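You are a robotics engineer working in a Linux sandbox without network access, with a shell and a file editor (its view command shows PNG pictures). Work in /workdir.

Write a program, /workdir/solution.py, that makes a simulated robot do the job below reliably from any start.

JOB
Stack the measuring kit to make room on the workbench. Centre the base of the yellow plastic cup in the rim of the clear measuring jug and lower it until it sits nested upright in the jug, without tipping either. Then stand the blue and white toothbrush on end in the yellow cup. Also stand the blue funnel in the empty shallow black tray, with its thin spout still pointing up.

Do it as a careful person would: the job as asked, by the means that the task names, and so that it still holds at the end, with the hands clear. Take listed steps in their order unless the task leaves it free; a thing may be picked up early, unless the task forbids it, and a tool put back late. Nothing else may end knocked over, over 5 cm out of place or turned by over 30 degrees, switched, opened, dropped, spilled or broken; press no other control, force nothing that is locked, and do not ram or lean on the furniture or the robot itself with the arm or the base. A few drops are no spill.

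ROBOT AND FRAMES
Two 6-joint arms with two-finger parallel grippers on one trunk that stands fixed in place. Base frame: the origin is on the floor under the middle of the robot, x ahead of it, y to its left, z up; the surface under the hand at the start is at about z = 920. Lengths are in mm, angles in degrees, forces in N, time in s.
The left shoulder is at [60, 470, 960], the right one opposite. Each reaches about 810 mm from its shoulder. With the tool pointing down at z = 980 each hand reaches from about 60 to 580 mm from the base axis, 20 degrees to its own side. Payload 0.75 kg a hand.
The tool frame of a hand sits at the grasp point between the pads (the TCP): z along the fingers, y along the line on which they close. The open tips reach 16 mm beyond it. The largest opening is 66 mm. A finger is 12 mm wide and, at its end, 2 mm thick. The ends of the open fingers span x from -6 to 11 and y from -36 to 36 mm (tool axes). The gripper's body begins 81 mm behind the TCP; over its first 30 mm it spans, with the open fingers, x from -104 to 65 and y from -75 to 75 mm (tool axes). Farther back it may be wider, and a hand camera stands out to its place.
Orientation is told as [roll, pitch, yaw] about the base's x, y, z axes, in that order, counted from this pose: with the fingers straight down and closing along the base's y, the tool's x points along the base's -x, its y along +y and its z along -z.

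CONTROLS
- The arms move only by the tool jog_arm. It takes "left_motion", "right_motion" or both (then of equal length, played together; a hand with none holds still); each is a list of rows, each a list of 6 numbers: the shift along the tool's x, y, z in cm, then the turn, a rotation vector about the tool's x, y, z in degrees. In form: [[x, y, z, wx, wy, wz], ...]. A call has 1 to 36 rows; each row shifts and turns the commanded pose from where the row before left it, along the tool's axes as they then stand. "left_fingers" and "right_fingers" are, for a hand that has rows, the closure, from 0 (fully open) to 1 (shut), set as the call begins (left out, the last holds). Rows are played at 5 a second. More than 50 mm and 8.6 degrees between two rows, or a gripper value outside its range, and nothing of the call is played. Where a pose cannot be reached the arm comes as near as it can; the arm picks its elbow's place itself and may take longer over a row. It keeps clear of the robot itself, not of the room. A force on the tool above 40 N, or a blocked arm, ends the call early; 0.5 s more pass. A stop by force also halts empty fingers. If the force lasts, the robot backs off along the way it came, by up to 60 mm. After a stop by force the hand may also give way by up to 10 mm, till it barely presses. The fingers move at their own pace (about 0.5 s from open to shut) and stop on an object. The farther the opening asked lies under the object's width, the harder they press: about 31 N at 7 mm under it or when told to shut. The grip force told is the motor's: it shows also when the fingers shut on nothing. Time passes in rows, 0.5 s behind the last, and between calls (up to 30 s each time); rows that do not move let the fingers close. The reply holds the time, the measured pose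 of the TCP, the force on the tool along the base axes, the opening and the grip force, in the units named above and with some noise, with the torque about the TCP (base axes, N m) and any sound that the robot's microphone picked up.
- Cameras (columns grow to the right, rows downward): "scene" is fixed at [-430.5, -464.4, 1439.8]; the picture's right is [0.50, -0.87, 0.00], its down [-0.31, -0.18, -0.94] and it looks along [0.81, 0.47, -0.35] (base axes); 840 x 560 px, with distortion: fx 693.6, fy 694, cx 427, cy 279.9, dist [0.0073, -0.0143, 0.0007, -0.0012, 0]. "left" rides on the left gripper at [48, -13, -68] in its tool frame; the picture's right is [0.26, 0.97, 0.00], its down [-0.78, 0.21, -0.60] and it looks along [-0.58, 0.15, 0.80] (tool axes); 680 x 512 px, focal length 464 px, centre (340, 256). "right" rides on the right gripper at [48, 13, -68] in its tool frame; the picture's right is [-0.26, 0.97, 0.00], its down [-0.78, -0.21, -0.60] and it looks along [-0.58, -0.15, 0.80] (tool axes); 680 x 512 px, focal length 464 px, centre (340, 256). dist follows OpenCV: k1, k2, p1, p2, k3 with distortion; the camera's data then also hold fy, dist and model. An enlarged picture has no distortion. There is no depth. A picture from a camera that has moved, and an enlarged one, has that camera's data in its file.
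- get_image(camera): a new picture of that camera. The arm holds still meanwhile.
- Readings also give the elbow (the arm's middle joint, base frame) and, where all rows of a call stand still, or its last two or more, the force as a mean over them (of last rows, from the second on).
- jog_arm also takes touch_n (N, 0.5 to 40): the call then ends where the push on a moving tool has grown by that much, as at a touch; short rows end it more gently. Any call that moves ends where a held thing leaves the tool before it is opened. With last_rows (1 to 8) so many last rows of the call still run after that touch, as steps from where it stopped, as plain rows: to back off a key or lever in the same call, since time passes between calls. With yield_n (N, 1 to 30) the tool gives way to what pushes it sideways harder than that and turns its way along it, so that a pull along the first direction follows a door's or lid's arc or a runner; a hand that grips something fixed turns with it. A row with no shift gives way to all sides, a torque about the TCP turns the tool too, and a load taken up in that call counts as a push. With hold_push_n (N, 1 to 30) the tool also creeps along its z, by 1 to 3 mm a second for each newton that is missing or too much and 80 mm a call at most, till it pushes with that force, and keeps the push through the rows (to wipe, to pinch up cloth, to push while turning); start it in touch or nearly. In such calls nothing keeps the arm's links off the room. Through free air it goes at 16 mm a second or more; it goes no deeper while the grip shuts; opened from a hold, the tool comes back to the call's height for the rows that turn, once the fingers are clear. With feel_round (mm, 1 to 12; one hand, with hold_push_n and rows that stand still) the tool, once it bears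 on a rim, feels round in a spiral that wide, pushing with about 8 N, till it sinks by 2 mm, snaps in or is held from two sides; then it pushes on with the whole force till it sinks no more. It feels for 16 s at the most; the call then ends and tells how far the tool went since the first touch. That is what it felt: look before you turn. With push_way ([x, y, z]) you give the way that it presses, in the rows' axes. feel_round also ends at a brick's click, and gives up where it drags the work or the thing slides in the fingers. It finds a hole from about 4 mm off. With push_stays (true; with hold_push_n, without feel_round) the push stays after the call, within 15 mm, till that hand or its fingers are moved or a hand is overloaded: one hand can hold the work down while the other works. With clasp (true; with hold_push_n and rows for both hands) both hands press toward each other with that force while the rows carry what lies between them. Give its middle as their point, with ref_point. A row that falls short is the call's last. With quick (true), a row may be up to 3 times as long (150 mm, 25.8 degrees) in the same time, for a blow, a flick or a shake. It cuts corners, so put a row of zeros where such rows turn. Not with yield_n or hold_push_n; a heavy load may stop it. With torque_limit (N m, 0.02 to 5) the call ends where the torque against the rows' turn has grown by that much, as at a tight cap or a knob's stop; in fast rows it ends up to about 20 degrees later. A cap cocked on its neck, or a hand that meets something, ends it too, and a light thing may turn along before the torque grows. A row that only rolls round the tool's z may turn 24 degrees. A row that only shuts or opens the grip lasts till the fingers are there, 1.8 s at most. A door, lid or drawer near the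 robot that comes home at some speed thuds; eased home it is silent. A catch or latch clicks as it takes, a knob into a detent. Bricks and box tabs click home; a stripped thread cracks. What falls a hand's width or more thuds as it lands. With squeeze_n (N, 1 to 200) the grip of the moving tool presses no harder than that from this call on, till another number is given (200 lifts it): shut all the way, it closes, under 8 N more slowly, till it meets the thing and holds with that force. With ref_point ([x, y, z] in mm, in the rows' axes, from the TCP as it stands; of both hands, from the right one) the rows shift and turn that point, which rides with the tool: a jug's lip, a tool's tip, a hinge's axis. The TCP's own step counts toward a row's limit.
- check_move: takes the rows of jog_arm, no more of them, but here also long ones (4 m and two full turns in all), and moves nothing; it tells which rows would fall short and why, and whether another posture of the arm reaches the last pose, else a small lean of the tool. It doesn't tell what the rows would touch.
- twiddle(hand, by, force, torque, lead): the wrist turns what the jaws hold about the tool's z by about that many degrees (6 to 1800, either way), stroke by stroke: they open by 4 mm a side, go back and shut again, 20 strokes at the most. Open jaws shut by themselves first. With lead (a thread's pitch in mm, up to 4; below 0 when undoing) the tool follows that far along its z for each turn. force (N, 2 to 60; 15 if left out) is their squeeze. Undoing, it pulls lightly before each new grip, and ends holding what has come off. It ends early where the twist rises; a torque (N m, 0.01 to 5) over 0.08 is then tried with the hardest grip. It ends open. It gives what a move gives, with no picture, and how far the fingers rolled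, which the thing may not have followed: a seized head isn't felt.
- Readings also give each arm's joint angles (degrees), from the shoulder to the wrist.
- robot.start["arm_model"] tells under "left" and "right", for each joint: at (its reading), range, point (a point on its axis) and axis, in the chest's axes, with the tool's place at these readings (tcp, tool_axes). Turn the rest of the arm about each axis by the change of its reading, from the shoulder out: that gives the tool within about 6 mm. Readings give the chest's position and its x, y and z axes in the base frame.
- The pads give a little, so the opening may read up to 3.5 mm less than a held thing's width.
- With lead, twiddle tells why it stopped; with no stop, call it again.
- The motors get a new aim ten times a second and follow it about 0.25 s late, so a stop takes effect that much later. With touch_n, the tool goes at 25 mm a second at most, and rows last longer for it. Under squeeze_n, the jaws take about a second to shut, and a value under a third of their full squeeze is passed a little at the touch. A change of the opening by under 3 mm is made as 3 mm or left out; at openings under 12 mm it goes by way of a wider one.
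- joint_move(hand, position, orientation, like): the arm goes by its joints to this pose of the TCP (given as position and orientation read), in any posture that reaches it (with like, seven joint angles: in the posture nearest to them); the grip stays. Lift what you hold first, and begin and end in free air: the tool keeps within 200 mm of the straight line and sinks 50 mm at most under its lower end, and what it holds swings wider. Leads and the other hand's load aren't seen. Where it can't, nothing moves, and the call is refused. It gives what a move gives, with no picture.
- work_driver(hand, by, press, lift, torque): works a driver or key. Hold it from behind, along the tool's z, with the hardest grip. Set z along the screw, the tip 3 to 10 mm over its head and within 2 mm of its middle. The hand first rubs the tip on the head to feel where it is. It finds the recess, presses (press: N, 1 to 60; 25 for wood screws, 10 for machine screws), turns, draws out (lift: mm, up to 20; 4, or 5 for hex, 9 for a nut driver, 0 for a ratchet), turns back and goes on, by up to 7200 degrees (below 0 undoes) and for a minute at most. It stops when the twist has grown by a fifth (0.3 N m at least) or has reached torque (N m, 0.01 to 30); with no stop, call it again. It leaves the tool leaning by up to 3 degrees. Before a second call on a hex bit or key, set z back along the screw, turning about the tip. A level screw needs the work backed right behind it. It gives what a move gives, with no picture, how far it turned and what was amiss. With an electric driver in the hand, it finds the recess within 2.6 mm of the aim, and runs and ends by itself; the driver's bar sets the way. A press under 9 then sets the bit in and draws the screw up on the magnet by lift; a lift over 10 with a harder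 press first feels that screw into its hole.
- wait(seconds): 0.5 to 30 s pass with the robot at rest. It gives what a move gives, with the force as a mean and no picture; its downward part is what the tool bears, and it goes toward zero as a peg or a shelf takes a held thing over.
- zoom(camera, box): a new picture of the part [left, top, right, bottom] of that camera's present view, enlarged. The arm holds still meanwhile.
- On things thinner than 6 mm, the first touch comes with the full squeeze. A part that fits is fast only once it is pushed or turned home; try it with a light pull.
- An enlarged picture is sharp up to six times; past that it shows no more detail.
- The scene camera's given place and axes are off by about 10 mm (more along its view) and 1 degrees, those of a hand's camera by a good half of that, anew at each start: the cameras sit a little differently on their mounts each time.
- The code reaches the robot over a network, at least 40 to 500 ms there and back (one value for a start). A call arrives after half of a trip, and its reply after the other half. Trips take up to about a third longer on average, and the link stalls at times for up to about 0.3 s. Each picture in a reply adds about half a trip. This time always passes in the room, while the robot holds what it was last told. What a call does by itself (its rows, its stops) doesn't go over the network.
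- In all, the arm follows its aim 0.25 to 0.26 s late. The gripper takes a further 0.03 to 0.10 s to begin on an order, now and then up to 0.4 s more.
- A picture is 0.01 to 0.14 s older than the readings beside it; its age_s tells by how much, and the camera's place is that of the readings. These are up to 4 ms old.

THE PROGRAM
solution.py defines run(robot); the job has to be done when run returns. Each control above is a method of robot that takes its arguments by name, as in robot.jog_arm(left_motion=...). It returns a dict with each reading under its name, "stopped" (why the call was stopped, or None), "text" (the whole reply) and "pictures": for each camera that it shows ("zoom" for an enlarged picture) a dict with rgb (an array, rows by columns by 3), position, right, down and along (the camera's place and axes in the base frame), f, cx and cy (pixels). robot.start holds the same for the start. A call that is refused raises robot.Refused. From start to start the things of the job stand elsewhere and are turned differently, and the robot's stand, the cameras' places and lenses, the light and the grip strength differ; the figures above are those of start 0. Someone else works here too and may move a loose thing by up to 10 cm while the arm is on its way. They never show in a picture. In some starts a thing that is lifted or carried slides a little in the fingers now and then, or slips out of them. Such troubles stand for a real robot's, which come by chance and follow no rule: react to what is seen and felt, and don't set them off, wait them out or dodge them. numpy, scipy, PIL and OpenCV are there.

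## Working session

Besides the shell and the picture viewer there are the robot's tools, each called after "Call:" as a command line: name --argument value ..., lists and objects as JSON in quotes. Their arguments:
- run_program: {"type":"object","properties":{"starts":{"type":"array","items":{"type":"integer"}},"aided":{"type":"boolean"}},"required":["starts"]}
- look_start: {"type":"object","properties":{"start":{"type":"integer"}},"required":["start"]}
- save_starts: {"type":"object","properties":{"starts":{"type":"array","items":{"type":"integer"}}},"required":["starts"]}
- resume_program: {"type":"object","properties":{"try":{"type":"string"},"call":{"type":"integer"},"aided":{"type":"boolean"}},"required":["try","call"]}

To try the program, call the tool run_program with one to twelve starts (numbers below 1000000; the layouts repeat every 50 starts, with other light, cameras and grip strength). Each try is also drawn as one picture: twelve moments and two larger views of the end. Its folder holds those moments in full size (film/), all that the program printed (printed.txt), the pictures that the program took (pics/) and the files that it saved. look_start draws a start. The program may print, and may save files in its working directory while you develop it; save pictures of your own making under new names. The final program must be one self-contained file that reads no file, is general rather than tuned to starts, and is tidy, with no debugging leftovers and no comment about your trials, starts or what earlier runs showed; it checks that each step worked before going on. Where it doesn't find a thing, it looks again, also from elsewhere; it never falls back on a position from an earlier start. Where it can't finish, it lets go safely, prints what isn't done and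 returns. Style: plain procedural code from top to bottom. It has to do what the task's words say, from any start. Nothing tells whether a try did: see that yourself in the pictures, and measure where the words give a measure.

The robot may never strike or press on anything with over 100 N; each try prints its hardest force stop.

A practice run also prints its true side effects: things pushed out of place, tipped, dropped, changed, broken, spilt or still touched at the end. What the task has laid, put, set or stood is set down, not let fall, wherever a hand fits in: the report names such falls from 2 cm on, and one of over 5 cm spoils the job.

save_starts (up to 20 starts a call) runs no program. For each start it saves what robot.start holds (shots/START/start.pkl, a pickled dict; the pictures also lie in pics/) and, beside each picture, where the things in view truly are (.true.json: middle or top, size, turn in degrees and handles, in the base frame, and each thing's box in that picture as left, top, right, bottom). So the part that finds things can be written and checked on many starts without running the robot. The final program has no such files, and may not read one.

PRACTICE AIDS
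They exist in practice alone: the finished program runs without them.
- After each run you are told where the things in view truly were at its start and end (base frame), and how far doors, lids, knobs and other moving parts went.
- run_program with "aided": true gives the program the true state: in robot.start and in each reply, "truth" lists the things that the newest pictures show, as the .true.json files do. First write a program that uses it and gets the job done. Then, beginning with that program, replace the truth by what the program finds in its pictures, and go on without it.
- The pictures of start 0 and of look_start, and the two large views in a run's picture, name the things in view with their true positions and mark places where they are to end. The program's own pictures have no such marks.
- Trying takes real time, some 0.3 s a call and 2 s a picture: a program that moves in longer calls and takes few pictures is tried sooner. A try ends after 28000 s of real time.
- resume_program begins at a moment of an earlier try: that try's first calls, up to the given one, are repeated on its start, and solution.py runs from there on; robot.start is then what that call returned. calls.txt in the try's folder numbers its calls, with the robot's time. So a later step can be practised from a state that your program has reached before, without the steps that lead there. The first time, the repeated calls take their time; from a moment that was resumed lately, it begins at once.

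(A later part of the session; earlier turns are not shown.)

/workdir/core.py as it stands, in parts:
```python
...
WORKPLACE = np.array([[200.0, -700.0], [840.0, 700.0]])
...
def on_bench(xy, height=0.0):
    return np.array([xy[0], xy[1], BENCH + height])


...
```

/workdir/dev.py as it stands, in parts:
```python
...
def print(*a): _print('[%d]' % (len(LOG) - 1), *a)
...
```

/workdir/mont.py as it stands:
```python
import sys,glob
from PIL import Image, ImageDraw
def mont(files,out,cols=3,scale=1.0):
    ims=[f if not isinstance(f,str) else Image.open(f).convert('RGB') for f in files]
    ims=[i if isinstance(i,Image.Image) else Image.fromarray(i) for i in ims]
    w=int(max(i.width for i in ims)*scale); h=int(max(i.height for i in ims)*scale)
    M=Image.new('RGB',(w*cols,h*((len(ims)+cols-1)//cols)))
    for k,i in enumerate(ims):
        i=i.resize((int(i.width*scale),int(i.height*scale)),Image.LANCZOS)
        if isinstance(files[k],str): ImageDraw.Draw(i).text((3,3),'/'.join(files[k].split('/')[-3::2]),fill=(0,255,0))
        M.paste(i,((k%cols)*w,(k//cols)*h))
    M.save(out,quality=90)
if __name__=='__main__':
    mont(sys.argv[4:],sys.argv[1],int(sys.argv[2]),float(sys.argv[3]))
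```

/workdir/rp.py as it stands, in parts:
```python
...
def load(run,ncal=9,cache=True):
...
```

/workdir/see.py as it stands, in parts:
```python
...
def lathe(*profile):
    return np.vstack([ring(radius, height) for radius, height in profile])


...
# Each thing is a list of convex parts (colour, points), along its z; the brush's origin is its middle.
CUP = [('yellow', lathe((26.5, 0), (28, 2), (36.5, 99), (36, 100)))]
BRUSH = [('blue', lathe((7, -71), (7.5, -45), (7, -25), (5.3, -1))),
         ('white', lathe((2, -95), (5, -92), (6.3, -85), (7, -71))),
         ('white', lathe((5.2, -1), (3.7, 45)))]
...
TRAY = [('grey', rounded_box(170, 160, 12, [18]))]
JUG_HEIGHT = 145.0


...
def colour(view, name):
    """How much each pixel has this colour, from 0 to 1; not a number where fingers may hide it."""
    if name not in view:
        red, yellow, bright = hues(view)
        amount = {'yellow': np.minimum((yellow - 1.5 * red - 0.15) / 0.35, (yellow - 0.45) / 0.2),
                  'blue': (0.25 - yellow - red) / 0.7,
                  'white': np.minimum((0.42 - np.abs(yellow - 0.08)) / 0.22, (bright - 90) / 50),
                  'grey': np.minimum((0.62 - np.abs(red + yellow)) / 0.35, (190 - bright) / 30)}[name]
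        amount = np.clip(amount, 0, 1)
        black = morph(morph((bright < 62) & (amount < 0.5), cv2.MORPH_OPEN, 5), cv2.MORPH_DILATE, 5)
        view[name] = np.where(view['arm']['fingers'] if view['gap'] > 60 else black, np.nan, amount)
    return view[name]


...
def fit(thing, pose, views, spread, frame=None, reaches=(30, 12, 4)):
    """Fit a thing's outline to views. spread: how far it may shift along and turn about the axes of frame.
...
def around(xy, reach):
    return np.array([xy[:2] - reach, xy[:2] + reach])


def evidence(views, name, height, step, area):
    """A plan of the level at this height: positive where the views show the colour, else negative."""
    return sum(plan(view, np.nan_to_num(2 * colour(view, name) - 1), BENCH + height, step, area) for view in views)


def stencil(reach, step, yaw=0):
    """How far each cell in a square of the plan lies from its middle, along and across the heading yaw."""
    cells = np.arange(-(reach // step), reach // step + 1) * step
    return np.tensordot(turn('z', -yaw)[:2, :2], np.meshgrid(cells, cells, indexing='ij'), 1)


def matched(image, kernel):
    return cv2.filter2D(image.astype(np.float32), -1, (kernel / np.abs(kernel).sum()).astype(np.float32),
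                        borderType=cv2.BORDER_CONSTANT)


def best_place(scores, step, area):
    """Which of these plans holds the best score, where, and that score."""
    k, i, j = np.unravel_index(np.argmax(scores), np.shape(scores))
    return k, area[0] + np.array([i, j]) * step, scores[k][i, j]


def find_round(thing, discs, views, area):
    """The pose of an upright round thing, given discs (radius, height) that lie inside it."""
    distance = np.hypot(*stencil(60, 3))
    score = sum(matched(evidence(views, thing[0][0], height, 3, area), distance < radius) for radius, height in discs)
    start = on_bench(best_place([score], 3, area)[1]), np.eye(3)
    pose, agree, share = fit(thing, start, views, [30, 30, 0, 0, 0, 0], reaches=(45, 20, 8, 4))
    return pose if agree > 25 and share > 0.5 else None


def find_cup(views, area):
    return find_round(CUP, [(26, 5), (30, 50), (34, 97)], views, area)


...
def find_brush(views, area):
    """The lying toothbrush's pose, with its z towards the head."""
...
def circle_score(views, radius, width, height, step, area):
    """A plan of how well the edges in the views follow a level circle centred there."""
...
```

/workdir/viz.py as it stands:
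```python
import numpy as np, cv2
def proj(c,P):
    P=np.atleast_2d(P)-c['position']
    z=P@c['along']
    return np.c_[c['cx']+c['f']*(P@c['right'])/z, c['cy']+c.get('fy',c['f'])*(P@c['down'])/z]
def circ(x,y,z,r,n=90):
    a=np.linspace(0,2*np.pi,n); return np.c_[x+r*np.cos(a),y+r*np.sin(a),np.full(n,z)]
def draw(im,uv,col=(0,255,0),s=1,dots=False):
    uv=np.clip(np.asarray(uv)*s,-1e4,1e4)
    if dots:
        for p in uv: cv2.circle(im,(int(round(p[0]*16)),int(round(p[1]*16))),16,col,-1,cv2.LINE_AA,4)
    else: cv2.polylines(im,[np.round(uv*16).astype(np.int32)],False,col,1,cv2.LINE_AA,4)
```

```bash
cd /workdir && cp job.py job_v1.py && cp see.py see_v1.py && cp core.py core_v1.py && python3 - <<'E'
import re
s=open('see.py').read()
s=s.replace("CUP = [('yellow', lathe((26.5, 0), (28, 2), (36.5, 99), (36, 100)))]","CUP = [('yellow', lathe((27.5, 0), (29.3, 2), (37.5, 99), (37, 100)))]")
s=s.replace("'white': np.minimum((0.42 - np.abs(yellow - 0.08)) / 0.22, (bright - 90) / 50),","'white': np.minimum((0.62 - np.abs(red + yellow)) / 0.48, (bright - 90) / 50),")
s=s.replace("JUG_HEIGHT = 145.0\n","JUG_HEIGHT, FLOOR = 145.0, 4.0\n")
s=s.replace('''def find_round(thing, discs, views, area):
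    """The pose of an upright round thing, given discs (radius, height) that lie inside it."""
    distance = np.hypot(*stencil(60, 3))
    score = sum(matched(evidence(views, thing[0][0], height, 3, area), distance < radius) for radius, height in discs)
    start = on_bench(best_place([score], 3, area)[1]), np.eye(3)
''','''def find_round(thing, discs, views, area, floor=0.0):
    """The pose of an upright round thing, given discs (radius, height) that lie inside it."""
    distance = np.hypot(*stencil(60, 3))
    score = sum(matched(evidence(views, thing[0][0], height, 3, area), distance < radius) for radius, height in discs)
    start = on_bench(best_place([score], 3, area)[1], floor), np.eye(3)
''')
s=s.replace('''def find_cup(views, area):
    return find_round(CUP, [(26, 5), (30, 50), (34, 97)], views, area)
''','''def find_cup(views, area, floor=0.0):
    return find_round(CUP, [(27, 5), (31, 50), (35, 97)], views, area, floor)


def find_nested_cup(views, area):
    return find_cup(views, area, FLOOR)
''')
open('see.py','w').write(s)
E
cat > t.py <<'E'
from rp import *
exec(open('job.py').read())
import re
def js(view,cup):
    area = around(cup[0], 90)
    score = circle_score([view], 58.5, 1.4, JUG_HEIGHT, 0.8, area)
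    _, xy, best = best_place([score], 0.8, area); return round(float(best),2),(xy-cup[0][:2]).round()
for run in ['009_start1']+['010_start%d'%s for s in (0,2,3,4,5,6)]:
    arms,V=load(run); D={v['call']:v for h in V for v in V[h]}
    txt=open(f'runs/{run}/printed.txt').read(); print(run)
    for m in re.finditer(r'\[(\d+)\] nested (\S+)',txt):
        v=D[int(m[1])]; c=find_cup([v],WORKPLACE); print('  nested',m[1],m[2]!='None',js(v,c))
    for m in re.finditer(r'\[(\d+)\] stands (\S+)',txt):
        v=D[int(m[1])]; c=find_nested_cup([v],WORKPLACE); print('  stands',m[1],c is not None and fit(CUP,c,[v],[3,3,0,0,0,0])[1:])
    for m in list(re.finditer(r'\[(\d+)\] post cup',txt))[:1]:
        v=D[int(m[1])]; c=find_nested_cup([v],WORKPLACE); o=D[int(re.findall(r'\[(\d+)\] nested \[',txt)[0])]
        print('  post',c and c[0]-find_nested_cup([o],WORKPLACE)[0],c and fit(CUP,c,[v],[3,3,0,0,0,0])[1:])
    for m in list(re.finditer(r'\[(\d+)\] close brush (\d+) ([\d.]+)',txt))[:2]:
        c=int(m[1]); v=D[c]
        o=[D[k] for k in range(c) if k in D and D[k]['tool'][0][2]>1165 and D[k]['arm']['hand']=='right'][-1]
        p=find_brush([o],WORKPLACE); q,a,sh=fit(BRUSH,p,[v],[5,5,0,0,0,3]); print('  brush',m[2],m[3],a,round(sh,2),q[0]-p[0],fit(BRUSH,p,[o],[5,5,0,0,0,3])[1:])
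E
python3 t.py 2>&1 | sed 's/np\.[a-z0-9]*//g' | cut -c1-140
```

```text
009_start1
  nested 36 False (0.31, array([-31., -69.]))
  nested 74 True (0.67, array([-8.,  1.]))
  post [-0.3 -2.4  0. ] ((64), (1.0))
  brush 83 0.78 88 0.83 [-0.2 -1.9  0. ] ((69), (0.9583333333333334))
  brush 82 0.68 92 0.77 [-0.4 -3.   0. ] ((69), (0.9583333333333334))
010_start0
  nested 36 False (0.41, array([ -4., -53.]))
  nested 76 True (0.79, array([-11.,  -0.]))
  stands 109 ((47), (0.7121212121212122))
  post [ 1.5 -2.5  0. ] ((62), (0.9841269841269841))
  brush 91 0.87 94 0.89 [-1.8 -0.3  0. ] ((75), (0.974025974025974))
  brush 91 0.78 94 0.81 [-3.5  0.3  0. ] ((75), (0.974025974025974))
010_start2
  nested 36 False (0.39, array([-12., -56.]))
  nested 73 True (0.73, array([  7., -15.]))
  post [-0.  -0.3  0. ] ((62), (0.96875))
  brush 1 0.02 42 0.81 [0.6 1.2 0. ] ((67), (0.9710144927536232))
  brush 3 0.06 43 0.84 [0.9 1.1 0. ] ((66), (0.9705882352941176))
010_start3
  nested 36 False (0.36, array([-16., -58.]))
  nested 73 True (1.05, array([ 2., -0.]))
  stands 111 ((68), (0.9444444444444444))
  post [ 1.8 -1.8  0. ] ((58), (0.90625))
  brush 96 0.85 99 0.88 [-1.9 -1.7  0. ] ((61), (0.9242424242424242))
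  brush 83 0.72 87 0.77 [-2.8 -2.8  0. ] ((61), (0.9242424242424242))
010_start4
  nested 36 False (0.3, array([-13., -56.]))
  nested 49 False (0.27, array([  5., -42.]))
  nested 87 True (0.72, array([ 1., -4.]))
  stands 121 ((70), (1.0))
  stands 155 ((67), (0.9571428571428572))
  post [-0.7  0.5  0. ] ((63), (1.0))
  brush 94 0.88 92 0.86 [-1.3  0.3  0. ] ((68), (0.9444444444444444))
  brush 84 0.75 89 0.79 [-3.4  0.7  0. ] ((68), (0.9444444444444444))
010_start5
  nested 35 False (0.28, array([15., 12.]))
  nested 48 False (0.33, array([-20.,   8.]))
  nested 59 False (0.31, array([-12., -56.]))
  nested 70 True (0.31, array([-21.,   8.]))
  stands 143 ((68), (0.9577464788732394))
  post [-1.1  5.3  0. ] ((47), (0.8245614035087719))
  brush 54 0.83 56 0.86 [ 2.6 -1.1  0. ] ((70), (0.9333333333333333))
  brush 54 0.93 48 0.91 [ 4.8 -2.5  0. ] ((70), (0.9333333333333333))
010_start6
  nested 36 False (0.27, array([-24., -68.]))
  nested 51 False (0.27, array([ -6., -56.]))
  nested 91 True (0.79, array([-1., -6.]))
  stands 123 ((42), (0.6176470588235294))
  stands 157 ((40), (0.5882352941176471))
  post [ 2.1 -2.8  0. ] ((61), (1.0))
  brush 95 0.86 97 0.87 [-0.2 -0.7  0. ] ((63), (0.9264705882352942))
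  brush 79 0.71 86 0.77 [-0.9 -0.6  0. ] ((63), (0.9264705882352942))
```

```bash
cd /workdir && python3 - <<'E'
import pickle,numpy as np
L=pickle.load(open('/workdir/layouts.pkl','rb'))
names=sorted(set(n for l in L for n in l))
for n in names:
    P=[l[n] for l in L if n in l and 'centre' in l[n]]
    if P:
        c=np.array([p['centre'] for p in P]); print(n,len(P),c.min(0).astype(int),c.max(0).astype(int),P[0]['size'],max(p['foot_top_z'][1] for p in P)-920)
E
```

```text
cleaning toothbrush 20 [ 307 -426  928] [ 464 -267  928] [190.0, 15.0, 17.0] 17.0
curing box 1 [ 860  210 1070] [ 860  210 1070] [250.0, 280.0, 300.0] 300.0Traceback (most recent call last):
  File "<stdin>", line 7, in <module>
KeyError: 'size'
```

```bash
cd /workdir && python3 - <<'E'
import pickle,numpy as np
L=pickle.load(open('/workdir/layouts.pkl','rb'))
names=sorted(set(n for l in L for n in l))
for n in names:
    P=[l[n] for l in L if n in l and 'centre' in l[n] and 'size' in l[n]]
    if P:
        c=np.array([p['centre'] for p in P]); print(n,len(P),c.min(0).astype(int),c.max(0).astype(int),P[0]['size'],max(p['foot_top_z'][1] for p in P)-920)
E
```

```text
cleaning toothbrush 20 [ 307 -426  928] [ 464 -267  928] [190.0, 15.0, 17.0] 17.0
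curing box 1 [ 860  210 1070] [ 860  210 1070] [250.0, 280.0, 300.0] 300.0
draining tray 20 [328 107 929] [529 243 929] [170.0, 160.0, 18.0] 18.0
drip tray 20 [ 630 -490  929] [ 780 -390  929] [170.0, 220.0, 18.0] 18.0
funnel 20 [344 308 982] [548 542 982] [135.0, 115.0, 125.0] 125.0
hex key 20 [ 350 -540  922] [ 500 -440  922] [95.0, 36.0, 5.0] 5.0
measuring jug 16 [ 353 -216  992] [548   3 992] [173.0, 120.0, 145.0] 145.0
plastic cup 20 [ 323 -386  970] [ 610 -212  970] [74.0, 72.0, 100.0] 100.0
tongs 12 [560 129 935] [710 229 935] [269.0, 45.0, 30.0] 30.0
usb stick 20 [ 490 -560  924] [ 640 -460  924] [58.0, 18.0, 9.0] 9.0
wash basket 9 [ 760 -240 1068] [ 910 -140 1068] [136.0, 131.0, 118.0] 207.0
wash tub 7 [ 760 -240 1073] [ 860 -140 1073] [196.0, 196.0, 135.0] 220.0
wash tub lid 12 [ 760 -241 1152] [ 910 -141 1152] [200.0, 200.0, 36.0] 250.0
washed pawn 11 [635 -40 945] [735  60 945] [32.0, 32.0, 50.0] 50.0
washed rook 12 [560 -40 949] [710  60 949] [38.0, 38.0, 58.0] 58.0
wet bracket 12 [ 670 -450  946] [ 820 -350  946] [60.0, 40.0, 45.0] 49.0
wet cube 19 [ 570 -530  939] [ 670 -430  939] [30.0, 30.0, 30.0] 34.0
wet pawn 20 [ 570 -450  949] [ 720 -350  949] [32.0, 32.0, 50.0] 54.0
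wet tower 14 [ 670 -530  960] [ 820 -430  960] [44.0, 44.0, 72.0] 76.0
```

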